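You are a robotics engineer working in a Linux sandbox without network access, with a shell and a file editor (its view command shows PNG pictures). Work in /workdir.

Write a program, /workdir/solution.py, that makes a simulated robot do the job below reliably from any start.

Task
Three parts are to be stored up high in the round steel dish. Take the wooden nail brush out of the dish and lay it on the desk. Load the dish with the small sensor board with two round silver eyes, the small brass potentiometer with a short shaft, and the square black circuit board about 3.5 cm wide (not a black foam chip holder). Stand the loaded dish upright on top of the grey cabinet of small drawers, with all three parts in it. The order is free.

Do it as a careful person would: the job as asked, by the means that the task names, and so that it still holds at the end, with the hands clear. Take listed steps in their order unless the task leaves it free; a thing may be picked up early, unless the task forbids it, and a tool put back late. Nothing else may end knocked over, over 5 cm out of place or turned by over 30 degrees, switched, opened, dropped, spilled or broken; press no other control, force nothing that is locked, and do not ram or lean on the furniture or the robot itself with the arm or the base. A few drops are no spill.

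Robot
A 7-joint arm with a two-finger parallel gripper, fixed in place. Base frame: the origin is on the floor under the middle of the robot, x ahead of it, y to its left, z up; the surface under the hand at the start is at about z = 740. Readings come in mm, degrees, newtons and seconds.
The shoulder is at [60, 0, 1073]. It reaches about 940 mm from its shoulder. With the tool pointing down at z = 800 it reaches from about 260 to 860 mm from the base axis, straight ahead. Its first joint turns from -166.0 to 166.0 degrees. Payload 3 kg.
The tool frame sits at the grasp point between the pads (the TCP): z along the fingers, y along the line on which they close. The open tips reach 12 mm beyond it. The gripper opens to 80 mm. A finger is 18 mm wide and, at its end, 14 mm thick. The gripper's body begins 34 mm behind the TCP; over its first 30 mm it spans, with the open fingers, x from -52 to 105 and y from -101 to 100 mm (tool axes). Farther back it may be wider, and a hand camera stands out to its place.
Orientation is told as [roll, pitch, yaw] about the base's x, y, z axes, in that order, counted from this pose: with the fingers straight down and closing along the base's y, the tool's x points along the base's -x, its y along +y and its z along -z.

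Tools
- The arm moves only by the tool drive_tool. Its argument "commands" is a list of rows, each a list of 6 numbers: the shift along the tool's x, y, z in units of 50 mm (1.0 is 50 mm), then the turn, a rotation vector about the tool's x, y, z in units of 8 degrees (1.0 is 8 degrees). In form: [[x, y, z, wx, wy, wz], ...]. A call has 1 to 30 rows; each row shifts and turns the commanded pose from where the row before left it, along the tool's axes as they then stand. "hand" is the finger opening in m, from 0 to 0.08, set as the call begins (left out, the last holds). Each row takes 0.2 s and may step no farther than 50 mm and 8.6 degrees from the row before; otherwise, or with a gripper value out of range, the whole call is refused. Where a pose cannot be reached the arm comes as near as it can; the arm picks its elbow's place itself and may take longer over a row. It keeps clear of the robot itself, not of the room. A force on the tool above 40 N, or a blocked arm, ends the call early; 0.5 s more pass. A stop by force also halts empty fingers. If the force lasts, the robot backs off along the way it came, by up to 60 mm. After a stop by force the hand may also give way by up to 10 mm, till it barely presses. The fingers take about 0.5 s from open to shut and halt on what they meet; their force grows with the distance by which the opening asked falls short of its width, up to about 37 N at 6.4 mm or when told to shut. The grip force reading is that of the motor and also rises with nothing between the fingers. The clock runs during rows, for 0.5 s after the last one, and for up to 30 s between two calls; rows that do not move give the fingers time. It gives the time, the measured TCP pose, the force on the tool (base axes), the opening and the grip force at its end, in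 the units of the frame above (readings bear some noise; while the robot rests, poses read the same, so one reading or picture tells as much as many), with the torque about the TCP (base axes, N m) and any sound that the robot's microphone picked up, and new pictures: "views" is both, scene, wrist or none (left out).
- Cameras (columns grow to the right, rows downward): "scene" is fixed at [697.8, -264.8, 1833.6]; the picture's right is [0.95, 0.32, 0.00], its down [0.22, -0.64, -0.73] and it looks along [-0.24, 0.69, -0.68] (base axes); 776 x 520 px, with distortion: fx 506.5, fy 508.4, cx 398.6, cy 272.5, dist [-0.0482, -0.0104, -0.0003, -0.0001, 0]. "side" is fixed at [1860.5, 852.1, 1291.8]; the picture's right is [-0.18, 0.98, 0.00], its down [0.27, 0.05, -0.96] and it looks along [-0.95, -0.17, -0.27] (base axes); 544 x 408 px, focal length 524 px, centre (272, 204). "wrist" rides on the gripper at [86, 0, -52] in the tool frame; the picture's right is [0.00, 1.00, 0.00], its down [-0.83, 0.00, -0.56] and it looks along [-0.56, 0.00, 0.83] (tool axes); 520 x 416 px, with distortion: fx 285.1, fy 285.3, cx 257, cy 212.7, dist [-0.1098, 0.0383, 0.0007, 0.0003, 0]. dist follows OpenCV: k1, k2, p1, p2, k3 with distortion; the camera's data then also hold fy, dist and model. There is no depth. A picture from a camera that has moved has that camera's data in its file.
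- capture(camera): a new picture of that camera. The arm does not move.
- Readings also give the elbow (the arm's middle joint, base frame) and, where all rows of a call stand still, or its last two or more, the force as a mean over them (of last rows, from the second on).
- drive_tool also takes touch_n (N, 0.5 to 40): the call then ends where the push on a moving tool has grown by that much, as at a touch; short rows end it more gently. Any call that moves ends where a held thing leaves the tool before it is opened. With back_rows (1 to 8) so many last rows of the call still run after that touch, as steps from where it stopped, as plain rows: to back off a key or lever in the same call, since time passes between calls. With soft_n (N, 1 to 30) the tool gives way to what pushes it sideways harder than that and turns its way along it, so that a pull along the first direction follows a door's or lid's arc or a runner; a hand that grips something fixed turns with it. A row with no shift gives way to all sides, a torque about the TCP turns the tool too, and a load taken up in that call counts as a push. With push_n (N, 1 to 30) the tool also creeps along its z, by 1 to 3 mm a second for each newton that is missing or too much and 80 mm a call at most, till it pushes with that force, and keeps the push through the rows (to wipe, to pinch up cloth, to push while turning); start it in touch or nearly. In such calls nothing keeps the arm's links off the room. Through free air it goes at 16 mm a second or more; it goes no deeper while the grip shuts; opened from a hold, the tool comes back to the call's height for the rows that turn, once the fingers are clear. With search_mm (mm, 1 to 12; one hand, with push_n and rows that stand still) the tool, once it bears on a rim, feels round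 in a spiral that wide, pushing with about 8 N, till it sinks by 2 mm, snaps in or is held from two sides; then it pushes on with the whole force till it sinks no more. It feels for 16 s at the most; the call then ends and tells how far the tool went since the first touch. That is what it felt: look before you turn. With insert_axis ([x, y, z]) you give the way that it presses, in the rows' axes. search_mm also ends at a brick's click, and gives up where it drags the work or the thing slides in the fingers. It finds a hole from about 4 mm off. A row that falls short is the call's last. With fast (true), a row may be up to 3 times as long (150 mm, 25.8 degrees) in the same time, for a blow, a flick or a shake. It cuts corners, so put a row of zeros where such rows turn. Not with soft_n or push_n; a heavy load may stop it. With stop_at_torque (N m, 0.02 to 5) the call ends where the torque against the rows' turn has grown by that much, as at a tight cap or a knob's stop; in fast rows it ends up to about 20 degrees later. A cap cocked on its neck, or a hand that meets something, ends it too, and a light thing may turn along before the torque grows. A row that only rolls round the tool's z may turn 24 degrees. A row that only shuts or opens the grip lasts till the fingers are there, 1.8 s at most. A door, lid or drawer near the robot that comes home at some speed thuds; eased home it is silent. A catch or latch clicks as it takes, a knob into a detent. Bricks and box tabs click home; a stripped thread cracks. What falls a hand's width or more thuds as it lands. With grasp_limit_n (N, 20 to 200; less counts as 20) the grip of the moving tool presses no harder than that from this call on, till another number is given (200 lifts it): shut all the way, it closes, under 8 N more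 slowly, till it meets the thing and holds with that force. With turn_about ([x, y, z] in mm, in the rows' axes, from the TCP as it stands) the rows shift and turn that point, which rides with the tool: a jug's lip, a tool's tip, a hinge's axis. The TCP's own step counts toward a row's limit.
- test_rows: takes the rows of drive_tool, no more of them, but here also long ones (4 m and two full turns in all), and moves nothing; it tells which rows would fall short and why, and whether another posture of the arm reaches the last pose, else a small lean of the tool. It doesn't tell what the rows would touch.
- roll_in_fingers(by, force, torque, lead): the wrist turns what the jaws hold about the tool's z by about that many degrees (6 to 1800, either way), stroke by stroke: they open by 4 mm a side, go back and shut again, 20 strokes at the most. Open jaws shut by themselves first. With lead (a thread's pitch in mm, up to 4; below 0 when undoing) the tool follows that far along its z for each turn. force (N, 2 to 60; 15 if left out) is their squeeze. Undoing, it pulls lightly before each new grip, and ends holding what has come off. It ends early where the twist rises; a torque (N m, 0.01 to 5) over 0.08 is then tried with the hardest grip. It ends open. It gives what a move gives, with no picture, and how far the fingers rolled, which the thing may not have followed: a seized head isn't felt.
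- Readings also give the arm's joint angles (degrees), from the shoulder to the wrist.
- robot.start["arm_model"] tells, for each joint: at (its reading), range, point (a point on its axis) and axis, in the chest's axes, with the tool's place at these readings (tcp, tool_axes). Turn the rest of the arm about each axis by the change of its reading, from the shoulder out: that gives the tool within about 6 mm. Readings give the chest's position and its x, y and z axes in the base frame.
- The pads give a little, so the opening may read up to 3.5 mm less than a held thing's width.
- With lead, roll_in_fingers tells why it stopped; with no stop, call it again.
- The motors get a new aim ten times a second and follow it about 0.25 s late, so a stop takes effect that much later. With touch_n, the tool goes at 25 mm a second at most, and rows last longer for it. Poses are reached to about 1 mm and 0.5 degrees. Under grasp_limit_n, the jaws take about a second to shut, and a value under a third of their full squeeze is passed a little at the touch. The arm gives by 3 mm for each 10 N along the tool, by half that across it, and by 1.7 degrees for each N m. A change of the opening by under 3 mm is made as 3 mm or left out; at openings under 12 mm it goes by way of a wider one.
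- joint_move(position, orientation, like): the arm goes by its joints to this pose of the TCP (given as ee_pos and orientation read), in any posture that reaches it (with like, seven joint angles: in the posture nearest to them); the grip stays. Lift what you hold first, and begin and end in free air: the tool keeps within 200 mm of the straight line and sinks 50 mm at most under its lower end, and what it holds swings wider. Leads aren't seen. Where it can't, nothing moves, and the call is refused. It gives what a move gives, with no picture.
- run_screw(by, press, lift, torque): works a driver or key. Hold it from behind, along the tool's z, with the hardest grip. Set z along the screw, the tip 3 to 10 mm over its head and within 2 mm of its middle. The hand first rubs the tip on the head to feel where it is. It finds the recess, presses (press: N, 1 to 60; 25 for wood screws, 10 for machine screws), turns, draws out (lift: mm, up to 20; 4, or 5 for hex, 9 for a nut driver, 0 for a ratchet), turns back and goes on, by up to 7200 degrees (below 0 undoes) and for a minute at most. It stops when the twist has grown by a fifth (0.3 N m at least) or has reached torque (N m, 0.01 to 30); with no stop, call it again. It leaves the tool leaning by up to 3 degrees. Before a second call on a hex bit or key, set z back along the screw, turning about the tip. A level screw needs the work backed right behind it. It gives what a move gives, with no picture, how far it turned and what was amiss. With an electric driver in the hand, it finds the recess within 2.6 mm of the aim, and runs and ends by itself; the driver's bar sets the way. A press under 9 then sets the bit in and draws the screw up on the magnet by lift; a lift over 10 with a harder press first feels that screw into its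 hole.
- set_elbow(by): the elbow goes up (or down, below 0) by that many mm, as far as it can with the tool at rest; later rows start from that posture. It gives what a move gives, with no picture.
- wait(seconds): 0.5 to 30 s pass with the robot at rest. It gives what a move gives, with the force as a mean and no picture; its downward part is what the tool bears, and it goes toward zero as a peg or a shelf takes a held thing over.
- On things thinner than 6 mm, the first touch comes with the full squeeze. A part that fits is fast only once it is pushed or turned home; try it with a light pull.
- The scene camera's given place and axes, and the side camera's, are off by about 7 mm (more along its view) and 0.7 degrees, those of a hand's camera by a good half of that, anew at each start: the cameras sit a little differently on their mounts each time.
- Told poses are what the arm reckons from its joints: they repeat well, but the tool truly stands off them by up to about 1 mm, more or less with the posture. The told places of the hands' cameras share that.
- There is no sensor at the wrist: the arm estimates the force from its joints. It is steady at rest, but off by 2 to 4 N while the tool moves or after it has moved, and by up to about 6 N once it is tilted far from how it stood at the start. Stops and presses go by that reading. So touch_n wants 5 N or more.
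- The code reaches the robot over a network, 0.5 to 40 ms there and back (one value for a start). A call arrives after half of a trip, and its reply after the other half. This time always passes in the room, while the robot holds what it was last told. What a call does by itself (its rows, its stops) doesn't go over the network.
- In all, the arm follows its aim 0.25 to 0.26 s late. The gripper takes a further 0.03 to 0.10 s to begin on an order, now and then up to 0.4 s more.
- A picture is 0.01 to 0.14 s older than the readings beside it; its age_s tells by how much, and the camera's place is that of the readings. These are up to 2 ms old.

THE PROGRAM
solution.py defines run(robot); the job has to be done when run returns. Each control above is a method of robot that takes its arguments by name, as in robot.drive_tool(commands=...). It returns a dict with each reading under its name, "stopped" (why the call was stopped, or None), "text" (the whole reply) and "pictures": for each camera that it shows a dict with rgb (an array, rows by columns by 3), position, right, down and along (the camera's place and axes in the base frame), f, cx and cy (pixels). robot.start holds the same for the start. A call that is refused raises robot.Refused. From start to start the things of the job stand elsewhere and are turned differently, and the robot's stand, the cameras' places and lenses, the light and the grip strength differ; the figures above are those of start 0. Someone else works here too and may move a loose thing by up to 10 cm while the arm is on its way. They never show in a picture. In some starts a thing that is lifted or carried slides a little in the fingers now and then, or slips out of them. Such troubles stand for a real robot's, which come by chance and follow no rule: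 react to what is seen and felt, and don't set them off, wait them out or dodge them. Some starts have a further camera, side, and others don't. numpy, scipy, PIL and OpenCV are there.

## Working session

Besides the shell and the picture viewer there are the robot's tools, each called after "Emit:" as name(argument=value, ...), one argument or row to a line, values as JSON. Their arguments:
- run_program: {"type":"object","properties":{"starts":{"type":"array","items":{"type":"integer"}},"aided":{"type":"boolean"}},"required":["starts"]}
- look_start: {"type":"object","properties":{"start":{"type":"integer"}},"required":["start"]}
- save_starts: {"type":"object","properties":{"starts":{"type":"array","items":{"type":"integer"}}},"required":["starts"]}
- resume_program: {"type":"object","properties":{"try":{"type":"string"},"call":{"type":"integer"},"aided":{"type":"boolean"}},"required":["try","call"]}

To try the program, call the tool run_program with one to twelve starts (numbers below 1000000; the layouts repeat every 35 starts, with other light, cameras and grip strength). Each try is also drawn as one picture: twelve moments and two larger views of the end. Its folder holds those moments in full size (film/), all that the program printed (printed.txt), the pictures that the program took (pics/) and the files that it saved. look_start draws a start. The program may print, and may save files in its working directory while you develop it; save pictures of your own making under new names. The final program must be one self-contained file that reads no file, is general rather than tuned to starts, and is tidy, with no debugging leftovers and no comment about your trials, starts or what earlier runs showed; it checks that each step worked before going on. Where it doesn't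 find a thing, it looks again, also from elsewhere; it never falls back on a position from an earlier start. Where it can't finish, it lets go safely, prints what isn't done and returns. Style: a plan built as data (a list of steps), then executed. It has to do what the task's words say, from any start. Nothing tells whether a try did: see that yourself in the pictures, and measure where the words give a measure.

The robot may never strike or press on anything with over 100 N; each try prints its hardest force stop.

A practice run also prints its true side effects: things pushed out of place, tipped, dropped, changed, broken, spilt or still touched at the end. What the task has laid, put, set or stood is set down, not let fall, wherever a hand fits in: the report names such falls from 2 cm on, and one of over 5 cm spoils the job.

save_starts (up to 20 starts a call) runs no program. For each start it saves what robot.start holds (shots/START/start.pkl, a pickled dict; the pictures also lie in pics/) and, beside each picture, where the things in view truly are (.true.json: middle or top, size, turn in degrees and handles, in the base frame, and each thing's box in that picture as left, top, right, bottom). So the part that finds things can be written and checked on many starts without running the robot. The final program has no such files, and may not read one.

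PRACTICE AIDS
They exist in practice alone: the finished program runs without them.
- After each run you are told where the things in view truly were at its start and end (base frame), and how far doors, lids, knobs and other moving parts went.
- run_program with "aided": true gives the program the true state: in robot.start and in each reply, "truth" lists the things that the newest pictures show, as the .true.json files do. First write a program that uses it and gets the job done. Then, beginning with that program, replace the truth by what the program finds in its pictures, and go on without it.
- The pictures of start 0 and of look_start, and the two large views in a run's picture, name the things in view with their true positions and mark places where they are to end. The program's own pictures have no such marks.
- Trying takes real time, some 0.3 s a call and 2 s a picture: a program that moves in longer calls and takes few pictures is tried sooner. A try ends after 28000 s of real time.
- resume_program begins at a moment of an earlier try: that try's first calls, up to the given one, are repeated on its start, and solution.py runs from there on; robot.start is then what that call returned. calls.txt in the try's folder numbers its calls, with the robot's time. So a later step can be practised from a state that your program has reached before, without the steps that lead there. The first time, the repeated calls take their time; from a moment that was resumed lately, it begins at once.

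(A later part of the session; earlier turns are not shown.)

View /workdir/v/a.png

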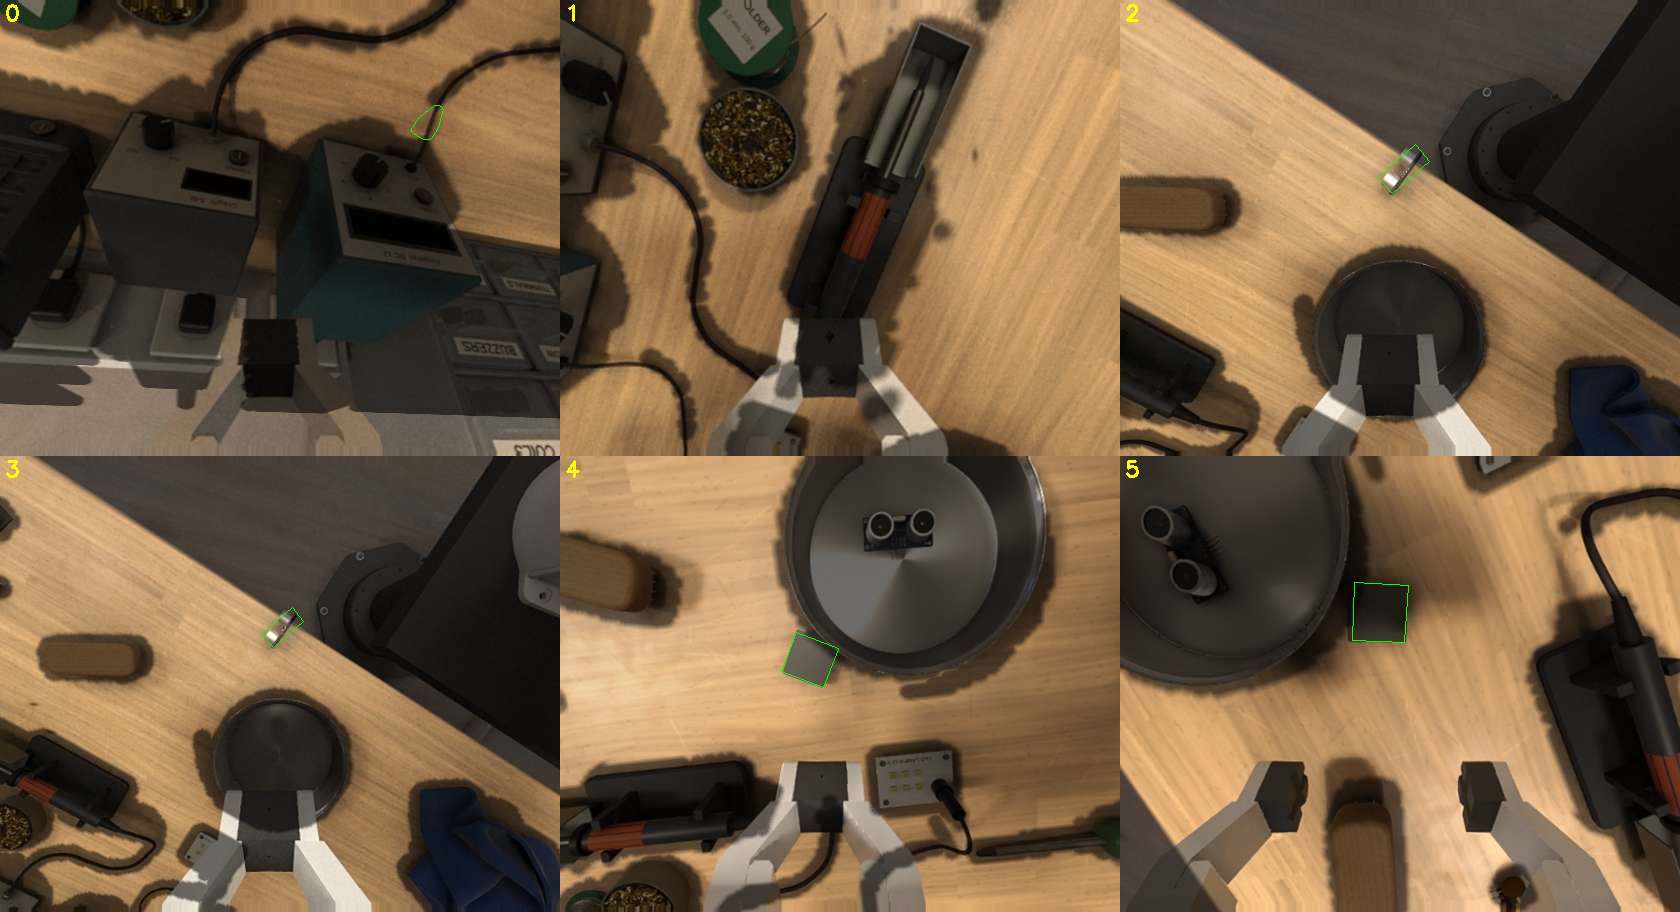

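```bash
cd /workdir && wc -l src/*.py && cat mk.sh mks.sh && cat src/a_head.py src/b_arm.py
```

```text
  113 src/a_head.py
  147 src/b_arm.py
  128 src/c_view.py
  103 src/d_desk.py
  231 src/e_shapes.py
  515 src/f_job.py
 1237 total
#!/bin/sh
cd /workdir; cat src/[a-z]_*.py $1 > solution.py; python -c "import solution" && wc -l solution.py
#!/bin/sh
cd /workdir; (cat src/[a-z]_*.py debug.py sab.py; echo "MODES = $1") > solution.py; python -c "import solution" && wc -l solution.py
"""Empty the steel dish, load it with three small parts and stand it on the drawer cabinet.

Lengths are mm, angles degrees. A pose is [x, y, z, roll, pitch, yaw] of the TCP in the base frame.
"""
import copy
import itertools
from collections import Counter, namedtuple
from contextlib import suppress
from dataclasses import dataclass, replace

import cv2
import numpy as np
from scipy import ndimage, signal
from scipy.cluster.vq import kmeans2
from scipy.spatial.transform import Rotation

DESK_Z = 740.0
REACH = 900.0
TIP = 12.0
OPEN = 80.0
UP = np.array([0.0, 0.0, 1.0])
TOOL_DOWN = np.diag([-1.0, 1.0, -1.0])
PAD_MIDDLE = np.array([0.0, 6.0, 1.5])
CAMERA_ON_TOOL = np.array([86.0, 0.0, -52.0])


class Trouble(Exception):
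    """A step did not work; it may be tried again after a new look."""


# ---------------------------------------------------------------- geometry

def heading(angle):
    """Level unit vector(s) at this angle from the base's x."""
    a = np.radians(angle)
    return np.stack([np.cos(a), np.sin(a), np.zeros_like(a)], -1)


def turn_z(angle):
    return Rotation.from_euler("z", angle, degrees=True).as_matrix()


def axes_of(pose):
    """The tool's axes, as columns, for one pose or many."""
    return Rotation.from_euler("xyz", np.asarray(pose)[..., 3:], degrees=True).as_matrix() @ TOOL_DOWN


def in_base(pose, points):
    """Points given in the tool's frame, in the base frame, for one pose or many."""
    return np.asarray(points) @ np.swapaxes(axes_of(pose), -1, -2) + np.asarray(pose)[..., None, :3]


def shifted(pose, shift):
    out = np.array(pose, float)
    out[..., :3] += shift
    return out


def combinations(*values):
    """One array for each argument, running through all their combinations."""
    return np.array(list(itertools.product(*values)), float).T


def lattice(xs, ys, zs):
    return combinations(xs, ys, zs).T


def ramp(value, low, high):
    return np.clip((value - low) / (high - low), 0, 1).astype(np.float32)


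def blur(image, sigma):
    return cv2.GaussianBlur(image.astype(np.float32), (0, 0), sigma)


def disc(radius):
    return cv2.getStructuringElement(cv2.MORPH_ELLIPSE, (2 * max(1, int(round(radius))) + 1,) * 2)


class Grid:
    """A square, level raster: columns run along x and rows along y."""

    def __init__(self, centre, half, step):
        self.step = step
        self.size = 2 * int(round(half / step)) + 1
        self.middle = np.array(centre[:2], float)
        self.origin = self.middle - step * (self.size // 2)

    def point(self, row, col):
        return self.origin + self.step * np.stack([col, row], -1)

    def points(self):
        return self.point(*np.indices((self.size, self.size)))

    def area(self, cells):
        return cells.sum() * self.step ** 2

    def best(self, score):
        return self.point(*np.unravel_index(np.argmax(score), score.shape))

    def cells(self, points):
        """The rows and the columns that the points fall in."""
        cell = np.rint((points[..., :2] - self.origin) / self.step).astype(int).clip(0, self.size - 1)
        return cell[..., 1], cell[..., 0]

    def draw(self, clouds):
        """The share of each cell that the convex hulls of these point clouds cover."""
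        fine = np.zeros((4 * self.size, 4 * self.size), np.uint8)
        for cloud in clouds:
            corners = np.rint(4 * (cloud[:, :2] - self.origin) / self.step + 1.5).astype(np.int32)
            cv2.fillConvexPoly(fine, cv2.convexHull(corners), 255)
        return cv2.resize(fine, (self.size, self.size), interpolation=cv2.INTER_AREA).astype(np.float32) / 255


# ---------------------------------------------------------------- the arm

class Kinematics:
    """Judges poses by the elbow-up posture that reaches them."""

    LIMITS = np.array([[-155, 155], [-90, 90], [-1, 1], [38, 170], [-75, 75], [7, 165], [-195, 105]])
    MARGINS = np.array([20, 15, 0.5, 18, 35, 14, 25])

    def __init__(self, start):
        model, chest = start["arm_model"], np.array(start["chest position"])
        self.at = np.array(model["at"])
        self.pivots = np.array(model["point"]) + chest
        self.axes = np.array(model["axis"]) / np.linalg.norm(model["axis"], axis=1)[:, None]
        self.tcp = np.array(model["tcp"]) + chest
        self.tool = np.array(model["tool_axes"]).T
        self.shoulder = self.pivots[0]

    def bearing(self, point):
        offset = np.asarray(point)[..., :2] - self.shoulder[:2]
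        return np.degrees(np.arctan2(offset[..., 1], offset[..., 0]))

    def radius(self, point):
        return np.linalg.norm(np.asarray(point)[..., :2] - self.shoulder[:2], axis=-1)

    def unwound(self, pose):
        """The pose with its yaw counted the way that the last joint can turn to it."""
        pose = np.array(pose, float)
        middle = self.bearing(pose) + 45
        pose[..., 5] = middle + (pose[..., 5] - middle + 180) % 360 - 180
        return pose

    def between(self, first, last, count):
        """Poses from first to last, on an arc round the shoulder."""
        ends = self.unwound([first, last])
        ends[:, :2] = np.column_stack([self.radius(ends), self.bearing(ends)])
        poses = np.linspace(ends[0], ends[1], count + 1)
        poses[:, :2] = self.shoulder[:2] + poses[:, :1] * heading(poses[:, 1])[:, :2]
        return poses

    def forward(self, joints):
        """The TCP's places, the tool's axes and the Jacobians for many postures."""
        turn, shift = np.tile(np.eye(3), (len(joints), 1, 1)), np.zeros((len(joints), 3))
        pivots, axes = [], []
        for pivot, axis, angle in zip(self.pivots, self.axes, np.radians(joints - self.at).T):
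            pivots.append(turn @ pivot + shift)
            axes.append(turn @ axis)
            turn = turn @ Rotation.from_rotvec(angle[:, None] * axis).as_matrix()
            shift = pivots[-1] - turn @ pivot
        place = turn @ self.tcp + shift
        columns = [np.hstack([np.cross(a, place - p) / 300, a]) for a, p in zip(axes, pivots)]
        return place, turn @ self.tool, np.stack(columns, -1)

    def strain(self, poses, slack=0.0):
        """0 for an easy pose, more near a joint's limit or a straight wrist, infinite out of reach."""
        poses = self.unwound(np.atleast_2d(poses))
        joints = np.tile([0.0, 25, 0, 105, 0, 50, 0], (len(poses), 1))
        joints[:, 0] = self.bearing(poses)
        joints[:, 6] = joints[:, 0] - poses[:, 5]
        wanted = axes_of(poses)
        for _ in range(16):
            place, axes, jacobian = self.forward(joints)
            jacobian[:, :, 2] = 0
            twist = Rotation.from_matrix(wanted @ axes.transpose(0, 2, 1)).as_rotvec()
            error = np.hstack([(poses[:, :3] - place) / 300, twist])
            normal = jacobian @ jacobian.transpose(0, 2, 1) + 1e-3 * np.eye(6)
            step = jacobian.transpose(0, 2, 1) @ np.linalg.solve(normal, error[..., None])
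            joints += np.degrees(step[..., 0]).clip(-25, 25)
        room = (np.minimum(joints - self.LIMITS[:, 0], self.LIMITS[:, 1] - joints) + slack) / self.MARGINS
        reached = (np.abs(error).max(1) < 0.004) & (room.min(1) > 0)
        return np.where(reached, ((1 - room.clip(0, 1)) ** 2).sum(1), np.inf)


class Arm:
    """Moves and grips, each checked against the readings."""

    REST = [0.0] * 6

    def __init__(self, robot):
        self.robot = robot
        self.reply = robot.start
        self.model = Kinematics(robot.start)
        self.holding = False

    @property
    def pose(self):
        return self.model.unwound(self.reply["ee_pos"] + self.reply["orientation"])

    @property
    def width(self):
        return self.reply["width"]

    def drive(self, rows, **options):
        """Run the rows; True if a touch ended them."""
        for first in range(0, len(rows), 30):
            self.reply = self.robot.drive_tool(commands=rows[first:first + 30], **options)
            stopped = self.reply["stopped"] or ""
            if self.holding and ("left the tool" in stopped or self.width < 0.6):
                self.holding = False
                raise Trouble("it slipped out of the fingers")
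            if stopped or "out of reach" in self.reply["text"]:
                return bool(stopped)
        return False

    @staticmethod
    def rows_through(poses):
        back = axes_of(poses).transpose(0, 2, 1)
        shifts = back[:-1] @ np.diff(poses[:, :3], axis=0)[..., None]
        turns = Rotation.from_matrix(back[:-1] @ axes_of(poses[1:])).as_rotvec(degrees=True)
        return np.hstack([shifts[..., 0] / 50, turns / 8]).tolist()

    def rows_to(self, pose, step):
        way = self.model.between(self.pose, pose, 20)
        fastest = 20 * np.linalg.norm(np.diff(way[:, :3], axis=0), axis=1).max()
        count = 1 + int(max(fastest / step, np.abs(way[-1, 3:] - way[0, 3:]).sum() / min(7.5, step / 4)))
        return self.rows_through(self.model.between(self.pose, pose, count))

    def can_follow(self, poses):
        """Ask the robot itself, which also knows of its own body."""
        some = np.unique(np.linspace(0, len(poses) - 1, 31).round().astype(int))
        return "short by" not in self.robot.test_rows(commands=self.rows_through(poses[some]))["text"]

    def move(self, pose, step=40.0):
        """Go through free air to the pose."""
        if self.drive(self.rows_to(pose, step) + [self.REST]):
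            raise Trouble("the arm met something on its way")
        if np.linalg.norm(self.pose[:3] - pose[:3]) > 8:
            raise Trouble("the arm fell short of its aim")

    def feel(self, pose):
        """Creep to the pose, slowest at the end; True if the tool touched something on the way."""
        way = self.model.between(self.pose, pose, 400)
        left = np.linalg.norm(way[:, :3] - pose[:3], axis=1)
        rows_left = np.ceil(np.minimum(left, 20) / 1.1 + np.maximum(left - 20, 0) / 3.5 - 1e-6)
        return self.drive(self.rows_through(way[np.diff(rows_left, prepend=np.inf) < 0]), touch_n=6.5)

    def set_fingers(self, opening):
        self.holding = False
        if all(self.drive([self.REST] * 3, hand=float(np.clip(opening, 0, OPEN)) / 1000) for _ in range(3)):
            raise Trouble("the fingers are blocked")

    def raise_elbow(self):
        """Bring a drifted elbow back up, which keeps the wrist from flipping over."""
        joints = self.reply["joint angles"]
        if abs(joints[2] * np.sin(np.radians(joints[1]))) > 3 or abs(joints[2]) > 45:
            self.reply = self.robot.set_elbow(by=150)
```

```bash
cd /workdir && cat src/f_job.py | head -420
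```

```text
# ---------------------------------------------------------------- looking and moving about

class Workplace:
    """What is known of the desk and the things on it, and the way round them."""

    ABOVE_ALL = DESK_Z + 370
    BOWL = Grid((0, 0), 100, 2.0)

    def __init__(self, robot):
        self.robot, self.arm = robot, Arm(robot)
        self.model = self.arm.model
        self.grid = Grid(self.model.shoulder, REACH + 140, 4.0)
        self.wood = self.mount = self.desk = None
        self.overview, self.recent = [], []
        self.known, self.clutter_before = {}, {}
        self.cover = np.zeros((self.BOWL.size, self.BOWL.size), bool)
        self.carried, self.load_points = None, np.zeros((0, 3))

    def with_known(self, heights, *left_out):
        """These heights over the desk, with the known things added."""
        for thing, sighting in self.known.items():
            if thing not in left_out:
                top = sighting.place[2] + thing.shape.height - DESK_Z
                heights = np.maximum(heights, top * (self.grid.draw([sighting.corners()]) > 0.3))
        return heights

    def reliefs(self, without=None):
        """The desk with all that stands on it, and the dish with what lies in it."""
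        if not self.desk:
            return []
        heights = self.with_known(self.desk.heights(), without, DISH)
        if DISH not in self.known:
            return [Relief(self.grid, heights)]
        place, radius = self.known[DISH].place, np.linalg.norm(self.BOWL.points(), axis=2)
        wall = (radius > FLOOR_RADIUS) & (radius < RIM_RADIUS + 2) & (without is not DISH)
        bowl = np.maximum(self.cover * (FLOOR_HEIGHT + 15), wall * RIM_HEIGHT * ramp(radius, 44, RIM_RADIUS - 4))
        bowl += (bowl > 0) * (place[2] - DESK_Z)
        return [Relief(self.grid, heights), Relief(Grid(place, 100, self.BOWL.step), bowl)]

    def crowding(self, poses, opening, reliefs):
        points = in_base(poses, hand_points(0) + np.multiply.outer(opening, hand_points(1) - hand_points(0)))
        if self.arm.holding:
            points = np.hstack([points, in_base(poses, self.load_points)])
        return sum((relief.crowding(points) for relief in reliefs), np.zeros(len(poses)))

    def routes(self, goal):
        """Ways to the goal: straight, or over the top at some height, there also drawn in to an easy radius."""
        ends = np.array([self.arm.pose, goal])
        yield [goal]
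        radius = self.model.radius(ends)[:, None]
        for rise, (least, most) in itertools.product((0, 30, 80, 180, 300), ((0, 2000), (420, 720), (480, 600))):
            over = ends.copy()
            over[:, 2] = min(ends[:, 2].max() + rise, max(ends[:, 2].max(), self.ABOVE_ALL + 20))
            over[:, :2] += (ends[:, :2] - self.model.shoulder[:2]) * (radius.clip(least, most) / radius - 1)
            yield [*over, goal]

    def route_to(self, goal, reliefs):
        """The clearest and shortest way that the arm can follow, or None."""
        best, least, hang = None, np.inf, self.carried.hang if self.arm.holding else 0
        for route in self.routes(goal):
            legs = zip([self.arm.pose] + route, route)
            poses = np.vstack([self.model.between(a, b, 2 + int(np.abs(b - a).max() / 15)) for a, b in legs])
            length = np.linalg.norm(np.diff(poses[:, :3], axis=0), axis=1).sum()
            cost = length / 100 + self.crowding(shifted(poses, -10 * UP), self.arm.width, reliefs).sum()
            cost += sum(relief.crowding(poses[:, None, :3] + box(12, 12, -hang, 0)).sum() for relief in reliefs[:1])
            if cost < least:
                strains = self.model.strain(poses, slack=4)
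                cost += strains[np.argmax(np.isfinite(strains)):].max()
                if cost < least and self.arm.can_follow(poses):
                    best, least = route, cost
        return best

    def go_to_best(self, poses, costs):
        """Travel to the cheapest of the poses that there is a way to, and give its index."""
        reliefs = self.reliefs()
        for index in np.argsort(costs)[:8]:
            route = np.isfinite(costs[index]) and self.route_to(self.model.unwound(poses[index]), reliefs)
            if route:
                for pose in route:
                    self.arm.move(pose, step=22 if self.arm.holding else 42)
                    self.arm.raise_elbow()
                return index
        raise Trouble("the arm has no way there")

    def go_to_view(self, target, distance, lowest=DESK_Z, turn=None, slant=0, strict=0.1):
        """Have the hand camera look at the target, about so far off the vertical, and not from where it just was."""
        turns, pitch, aim, scale = combinations(range(-90, 181, 18), range(-30, 31, 6), (22, 34), (0.8, 1, 1.25))
        poses = np.zeros((len(turns), 6))
        poses[:, 4], poses[:, 5] = pitch, self.model.bearing(target) + turns
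        axes, aim = axes_of(poses), np.radians(aim)
        ray = axes[..., 2] * np.cos(aim)[:, None] - axes[..., 0] * np.sin(aim)[:, None]
        camera = target - distance * scale[:, None] * ray
        poses[:, :3] = camera - axes @ CAMERA_ON_TOOL
        costs = self.model.strain(poses) + np.where(poses[:, 2] < lowest, np.inf, 4 * np.abs(scale - 1))
        costs += strict * np.abs(np.degrees(np.arccos(-ray[:, 2].clip(-1, 1))) - slant)
        costs += np.abs(poses[:, 5] - self.arm.pose[5]) / 100 if turn is None else np.abs(turns - turn) / 30
        costs += self.crowding(shifted(poses, -25 * UP), OPEN, self.reliefs())
        for view in self.recent[-2:]:
            costs += 3 * (1 - ramp(np.linalg.norm(camera - view.place, axis=1), 0, 0.3 * distance))
        self.go_to_best(poses, costs)

    def picture(self):
        return self.robot.capture(camera="wrist")["pictures"]["wrist"], self.arm.pose, self.arm.width

    def view_from(self, picture, pose, opening):
        view = View(picture, self.wood)
        view.place = view.place + view.axes @ self.mount
        for side in (-1, 1):
            view.hide(in_base(pose, finger_points(opening, [side]) * (1.4, 1, 1)))
        if self.arm.holding:
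            view.hide(in_base(pose, 1.15 * self.load_points))
        return view

    def look(self):
        self.recent = self.recent[-1:] + [self.view_from(*self.picture())]
        self.desk.carve(self.recent[-1])
        return self.recent[-1:]

    def desk_within_reach(self):
        """Points on the desk, from the robot's right to its left."""
        spots = self.grid.points()[self.desk.core if self.desk else bare_wood(self.grid, first_sight(self.robot), 0.3)]
        spots = spots[(self.model.radius(spots) < REACH) & (np.abs(self.model.bearing(spots)) < 125)]
        return spots[np.argsort(self.model.bearing(spots))]

    def survey(self):
        """Take pictures of all of the desk that is within reach, from above everything on it."""
        spots, count = self.desk_within_reach(), 8 if self.desk else 6
        spots = kmeans2(spots, spots[(2 * np.arange(count) + 1) * len(spots) // (2 * count)], minit="matrix")[0]
        pictures = []
        for spot, turn in zip(spots[np.argsort(-self.model.bearing(spots))], itertools.cycle((-20, 60, 10, 90))):
            self.go_to_view(np.r_[spot, DESK_Z], 470, self.ABOVE_ALL, turn)
            pictures.append(self.picture())
        if not self.desk:
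            self.wood = wood_colour(np.vstack([picture["rgb"] for picture, _, _ in pictures]))
            self.mount = mount_shift([View(picture, self.wood) for picture, _, _ in pictures], *pictures[-1][1:])
        self.overview = [self.view_from(*picture) for picture in pictures]
        self.desk = Desk(self.grid, self.overview)
        for view in self.overview:
            self.desk.carve(view)
        for sighting in self.known.values():
            self.desk.clear(sighting)

    def note(self, thing, sighting):
        self.known[thing] = sighting
        self.desk.clear(sighting)

    def showings(self, thing, views, ground=DESK_Z):
        """The shapes that the thing may show, each with the views to match it in and the least score.

        Once handled it may lie any way up, and is told from the clutter on the desk by being new there.
        """
        yield thing.shape, views, thing.least_score
        if thing.fallen and thing in self.clutter_before:
            if ground == DESK_Z:
                clutter = self.with_known(self.clutter_before[thing], thing)
                views = [view.apart_from(self.desk.covered(view, clutter)) for view in views]
            yield from ((shape, views, thing.fallen_score) for shape in thing.fallen)

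    def spot(self, thing, views, near, half):
        """The thing's sighting within half of near, or None."""
        return best_of(fit for shape, shown, least in self.showings(thing, views, near[2])
                       for fit in shape.search(shown, near, half, least))

    def inspect(self, thing, place):
        """Look for the thing round about a place, from close by and from farther off; True if it is there."""
        close = 175 + 1.4 * thing.shape.radius
        for distance in (close, close + 120):
            self.go_to_view(place + thing.shape.height * UP, distance, slant=thing.slant)
            sighting = self.spot(thing, self.look(), place, 130)
            if sighting and (distance > close or np.linalg.norm(sighting.place - place) > 45):
                self.go_to_view(sighting.place + thing.shape.height * UP, close, slant=thing.slant)
                sighting = self.spot(thing, self.look(), sighting.place, 130)
            if sighting:
                self.note(thing, sighting)
                return True
        return False

    def guesses(self, thing, views, beyond):
        """Places on the desk, or so far beyond the wood, that look like the thing, the likeliest first."""
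        def allowed(points):
            return (self.model.radius(points) < REACH + 80) & (self.desk.away[self.grid.cells(points)] < beyond)

        found = [(fit.score / least, fit.place) for shape, shown, least in self.showings(thing, views)
                 for fit in shape.find(shown, np.r_[self.grid.middle, DESK_Z], REACH + 80, allowed)]
        return [place for merit, place in sorted(found, key=lambda guess: -guess[0])[:4] if merit > 0.55]

    def follow_guesses(self, thing):
        return any(self.inspect(thing, place) for place in self.guesses(thing, self.overview, 12))

    def room_on_cabinet(self, place):
        """How far the place lies within the edge of the cabinet's top."""
        cabinet = self.known[CABINET]
        return (cabinet.shape.corners.max(0) - np.abs((place - cabinet.place) @ turn_z(cabinet.yaw)))[:2].min()

    def ground(self, place):
        """The point under the place, on the cabinet or else on the desk."""
        return np.r_[place[:2], DESK_Z + CABINET.shape.height * (self.room_on_cabinet(place) > 0)]

    def is_still_there(self, thing):
        return thing in self.known and self.inspect(thing, self.ground(self.known[thing].place))

    def search(self, thing):
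        """Look where the overview suggests; take a new one if that fails, or if the thing has moved since."""
        if thing in self.known or not self.follow_guesses(thing):
            self.survey()
            if not self.follow_guesses(thing):
                raise Trouble(f"the {thing.name} is not to be seen")

    def locate(self, thing):
        if not self.is_still_there(thing):
            self.search(thing)

    def confirm(self, thing):
        """A last look from where the hand is; gives how far the thing lies from where it was expected."""
        before, views = self.known[thing], self.look()
        yaws = before.yaw + np.arange(-18, 19, 6.0)
        now = best_of(shape.refine(shown, shape.fit(shown, before.place, 26, 2.0, yaws))
                      for shape, shown, _ in self.showings(thing, views, before.place[2]))
        least = 0.8 * min(thing.least_score, before.score)
        share = views[0].share_seen(now.corners() + RIM_HEIGHT * UP) if thing is DISH else 1
        if now.score < least * max(share, 0.35) or np.linalg.norm(now.place - before.place) > 15:
            raise Trouble(f"the {thing.name} is no longer where it was")
        self.note(thing, now)
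        return now.place - before.place

    def contents(self):
        """The cells of the dish's smooth floor on which something lies, in the newest picture."""
        place, view = self.known[DISH].place, self.recent[-1]
        detail = view.flatten(view.detail, Grid(place, 100, self.BOWL.step), place[2] + FLOOR_HEIGHT + 6)
        floor = np.linalg.norm(self.BOWL.points(), axis=2) < FLOOR_RADIUS - 8
        marked = floor & (detail > 0.011 + 3 * np.percentile(detail[floor], 25))
        return ndimage.binary_opening(ndimage.binary_fill_holes(ndimage.binary_closing(marked, disc(2))), disc(1))


# ---------------------------------------------------------------- the job

def backed_off(poses, distance):
    return shifted(poses, -distance * axes_of(poses)[..., 2])


class Job(Workplace):
    """The steps of the plan. Each raises Trouble if it did not work, and can then be begun again."""

    HOVER = 58.0

    def __init__(self, robot):
        super().__init__(robot)
        self.done, self.sweep, self.misses = set(), [], []
        self.grasp = self.taken = None

    def rim_grasps(self, dish):
        side, sign = combinations(range(0, 360, 10), (-1, 1))
        places = dish.place + RIM_GRIP[0] * heading(side) + RIM_GRIP[1] * UP
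        poses = np.column_stack([places, -sign * WALL_LEAN, 0 * side, side - 90 * sign])
        shelving = {roll: self.shelf_poses(roll)[1].min() for roll in (-WALL_LEAN, WALL_LEAN)}
        return poses, np.full(len(poses), DISH.play), np.array([shelving[roll] for roll in poses[:, 3]])

    @staticmethod
    def top_grasps(thing, sighting):
        """Grasps from above. A leaning pad rides over a thin edge unless it meets it square and near its middle."""
        thin = thing.thin and sighting.shape is thing.shape
        slides = (-10, -6, 0, 6, 10) if thin else (-6, 0, 6)
        turn, pitch, slide = combinations(range(0, 360, 15), range(-20, 21, 5), slides)
        places = sighting.place + slide[:, None] * heading(sighting.yaw + turn)
        poses = backed_off(np.column_stack([places, 0 * turn, pitch, sighting.yaw + turn]), 8)
        poses[:, 2] += thing.tip_height + sighting.place[2] - in_base(poses, finger_points(0))[..., 2].min(1)
        openings = np.ptp(thing.shape.corners @ heading(turn + 90).T, axis=0) + thing.play
        openings += 2 * thing.pins * np.abs(heading(turn)[:, 1])
        askew, crosswise = np.abs((turn + 45) % 90 - 45), (turn + 45) % 180 >= 90
        costs = np.abs(pitch) / 10 + np.abs(slide) / 8 + (askew / 12) ** 2 + 3 * crosswise
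        costs += thin * (np.abs(pitch) / 7 + 6 * (pitch != 0) * ((askew > 0) | (np.abs(slide) > 6)))
        return poses, openings, np.where(openings < OPEN, costs, np.inf)

    def grasps(self, thing):
        """Poses that take hold of the thing, the openings that they need, and their costs, high after a failure."""
        sighting = self.known[thing]
        poses, openings, costs = self.rim_grasps(sighting) if thing is DISH else self.top_grasps(thing, sighting)
        costs += self.model.strain(poses) + self.model.strain(backed_off(poses, self.HOVER))
        for miss in self.misses:
            near = np.linalg.norm(poses[:, :3] - miss[:3], axis=1) < 25
            likeness = near * (axes_of(poses)[..., 1] @ axes_of(miss)[:, 1])
            same, mirrored = likeness > 0.9, likeness < -0.9
            costs, openings = costs + 7 * same + 4 * mirrored, np.minimum(openings + 7 * (same | mirrored), OPEN)
        return poses, openings, costs + self.crowding(poses, openings, self.reliefs(without=thing))

    def pick_up(self, thing):
        poses, openings, costs = self.grasps(thing)
        choice = self.go_to_best(backed_off(poses, self.HOVER), costs)
        self.misses.append(poses[choice])
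        self.arm.set_fingers(openings[choice])
        self.confirm(thing)
        grasp = self.grasps(thing)[0][choice]
        self.arm.move(backed_off(grasp, self.HOVER - 6))
        if self.arm.feel(grasp) and self.arm.pose[2] > grasp[2] + thing.leeway:
            raise Trouble(f"the hand met something over the {thing.name}")
        self.clutter_before[thing] = self.desk.clutter()
        self.arm.set_fingers(0)
        if not thing.widths[0] < self.arm.width < thing.widths[1]:
            self.let_go(openings[choice])
            raise Trouble(f"the fingers missed the {thing.name}")
        self.misses.pop()
        self.carried, self.grasp, self.taken = thing, self.arm.pose, self.known.pop(thing)
        corners = np.vstack([self.taken.place, self.taken.corners(), (self.taken.corners() + self.taken.place) / 2])
        self.load_points = (corners - self.grasp[:3]) @ axes_of(self.grasp)
        self.arm.holding = True
        self.arm.move(shifted(self.grasp, max(45, thing.hang - 38) * UP), step=12)

    def let_go(self, opening):
        self.arm.move(shifted(self.arm.pose, 0.8 * UP))
        self.arm.set_fingers(opening)
        self.arm.move(backed_off(self.arm.pose, self.HOVER), step=12)

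    def carry_over(self, places, costs, opening, height):
        """Carry the held thing to over the best of these places, and give the pose that would set it down there."""
        index, tilt, yaw = combinations(range(len(places)), range(-20, 21, 10), range(0, 360, 20))
        index = index.astype(int)
        poses = np.column_stack([places[index], 0 * yaw, self.grasp[4] + tilt, self.grasp[5] + yaw])
        poses[:, :3] -= axes_of(poses) @ self.load_points[0]
        costs = costs[index] + np.abs(tilt) / 10 + np.abs(self.model.unwound(poses)[:, 5] - self.arm.pose[5]) / 150
        costs += self.model.strain(poses) + self.crowding(poses, opening, self.reliefs())
        choice = self.go_to_best(shifted(poses, height * UP), costs)
        return poses[choice], places[index[choice]]

    def set_down(self, pose, opening):
        """Lower the held thing until it rests, and let go of it."""
        self.arm.move(np.r_[pose[:2], self.arm.pose[2], pose[3:]])
        touched = any(self.arm.feel(shifted(pose, -depth * UP)) for depth in (12, 30))
        early = self.arm.pose[2] > pose[2] + 20
        if early and self.carried is BRUSH:
            self.lay_over()
            self.let_go(opening)
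        if early or not touched:
            raise Trouble("it did not come to rest where it should")
        self.let_go(opening)
        self.carried = None

    def left_under(self, pose):
        """Where the thing that was last held is to be expected, if it left the hand at this pose."""
        place = self.ground(in_base(pose, self.load_points)[0])
        return replace(self.taken, place=place, yaw=self.taken.yaw + pose[5] - self.grasp[5])

    def lay_over(self):
        """Draw the hand along under a light push, so that what hangs from it turns flat about its lower end."""
        self.arm.move(shifted(self.arm.pose, 8 * UP + 40 * heading(self.arm.pose[5])))
        self.arm.drive([Arm.REST] * 4 + [[0.08, 0, 0, 0, 0, 0]] * 18 + [Arm.REST] * 26, push_n=10)

    def shelf_poses(self, roll):
        """Poses that stand the dish, held by its rim with this roll, on the cabinet, and their costs."""
        cabinet = self.known[CABINET]
        along, yaw = combinations(range(-100, 101, 20), range(0, 360, 10))
        places = cabinet.place + along[:, None] * heading(cabinet.yaw) + CABINET.shape.height * UP
        places += RIM_GRIP[0] * heading(yaw - 90 * np.sign(roll)) + RIM_GRIP[1] * UP
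        poses = np.column_stack([places, np.full(len(yaw), roll), 0 * yaw, yaw])
        return poses, self.model.strain(poses) + self.model.strain(shifted(poses, 40 * UP)) + np.abs(along) / 100

    def find_cabinet(self, cabinet):
        """Sweep the desk from high up, then measure the likeliest plain top from two sides."""
        def view_of(place, distance, turn=None):
            top = np.r_[place[:2], DESK_Z + cabinet.shape.height]
            self.go_to_view(top, distance, self.ABOVE_ALL + 20, turn, strict=0.03)
            return self.look()[0]

        bearings = self.model.bearing(self.desk_within_reach())
        for bearing in np.linspace(*np.percentile(bearings, (8, 92)).clip(-88, 88), 4 + len(self.sweep) // 4):
            with suppress(Trouble):
                self.sweep.append(view_of(self.model.shoulder + 720 * heading(bearing), 470, turn=0))
        for place in self.guesses(cabinet, self.sweep, 140):
            sighting = self.spot(cabinet, [view_of(place, 380), view_of(place, 440)], place, 150)
            if sighting:
                return self.note(cabinet, sighting)
        raise Trouble("the cabinet is not to be seen")

    def unload(self, brush):
        if not self.arm.holding:
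            self.locate(DISH)
            floor = self.known[DISH].place + FLOOR_HEIGHT * UP
            inside = self.BOWL.area(self.contents()) > 300 and self.spot(brush, self.recent[-1:], floor, 40)
            self.note(brush, inside) if inside else self.locate(brush)
            if np.linalg.norm(self.known[brush].place - floor) < FLOOR_RADIUS:
                self.known[brush].place[2] = floor[2]
            self.pick_up(brush)
        opening = self.arm.width + brush.play
        pose, place = self.carry_over(*self.free_places(), opening, brush.hang - 24)
        view, under = self.look()[0], Grid(place, 50, 2.0)
        if view.flatten(view.looks["solid"] * view.looks["rough"] * view.seen, under, DESK_Z).mean() > 0.015:
            self.desk.empty[:, self.grid.draw([under.points().reshape(-1, 2)]) > 0.5] = False
            raise Trouble("something lies where the brush was to go")
        self.set_down(pose, opening)
        self.known[brush] = self.left_under(pose)
        self.confirm(brush)

    def free_places(self):
        """Bare places on the desk, not far from the dish, and their costs."""
        bare = np.isinf(self.reliefs()[0].tops[0]) & self.desk.core
        to_dish = np.linalg.norm(self.grid.points() - self.known[DISH].place[:2], axis=2)
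        room = np.minimum(ndimage.distance_transform_edt(bare) * self.grid.step, to_dish - RIM_RADIUS - 25)
        costs = np.where(self.desk.middle & (room > 55), to_dish / 300 - np.minimum(room, 120) / 15, np.inf)[::6, ::6]
        best = np.argsort(costs.ravel())[:40]
        spots = self.grid.points()[::6, ::6].reshape(-1, 2)[best]
        return np.column_stack([spots, np.full(len(best), DESK_Z)]), costs.ravel()[best]

    def has_gained(self, part):
        """Look into the dish; True if it holds something new that is large enough to be the part."""
        self.locate(DISH)
        contents = self.contents()
        new = contents & ~ndimage.binary_dilation(self.cover, disc(2))
        gained = self.BOWL.area(new) > 0.5 * part.area
        self.cover |= contents & gained
        return gained

    def load(self, part):
        if self.arm.holding:
            self.locate(DISH)
        else:
            if not self.is_still_there(part):
                if part in self.clutter_before and self.has_gained(part):
                    return
                self.search(part)
```

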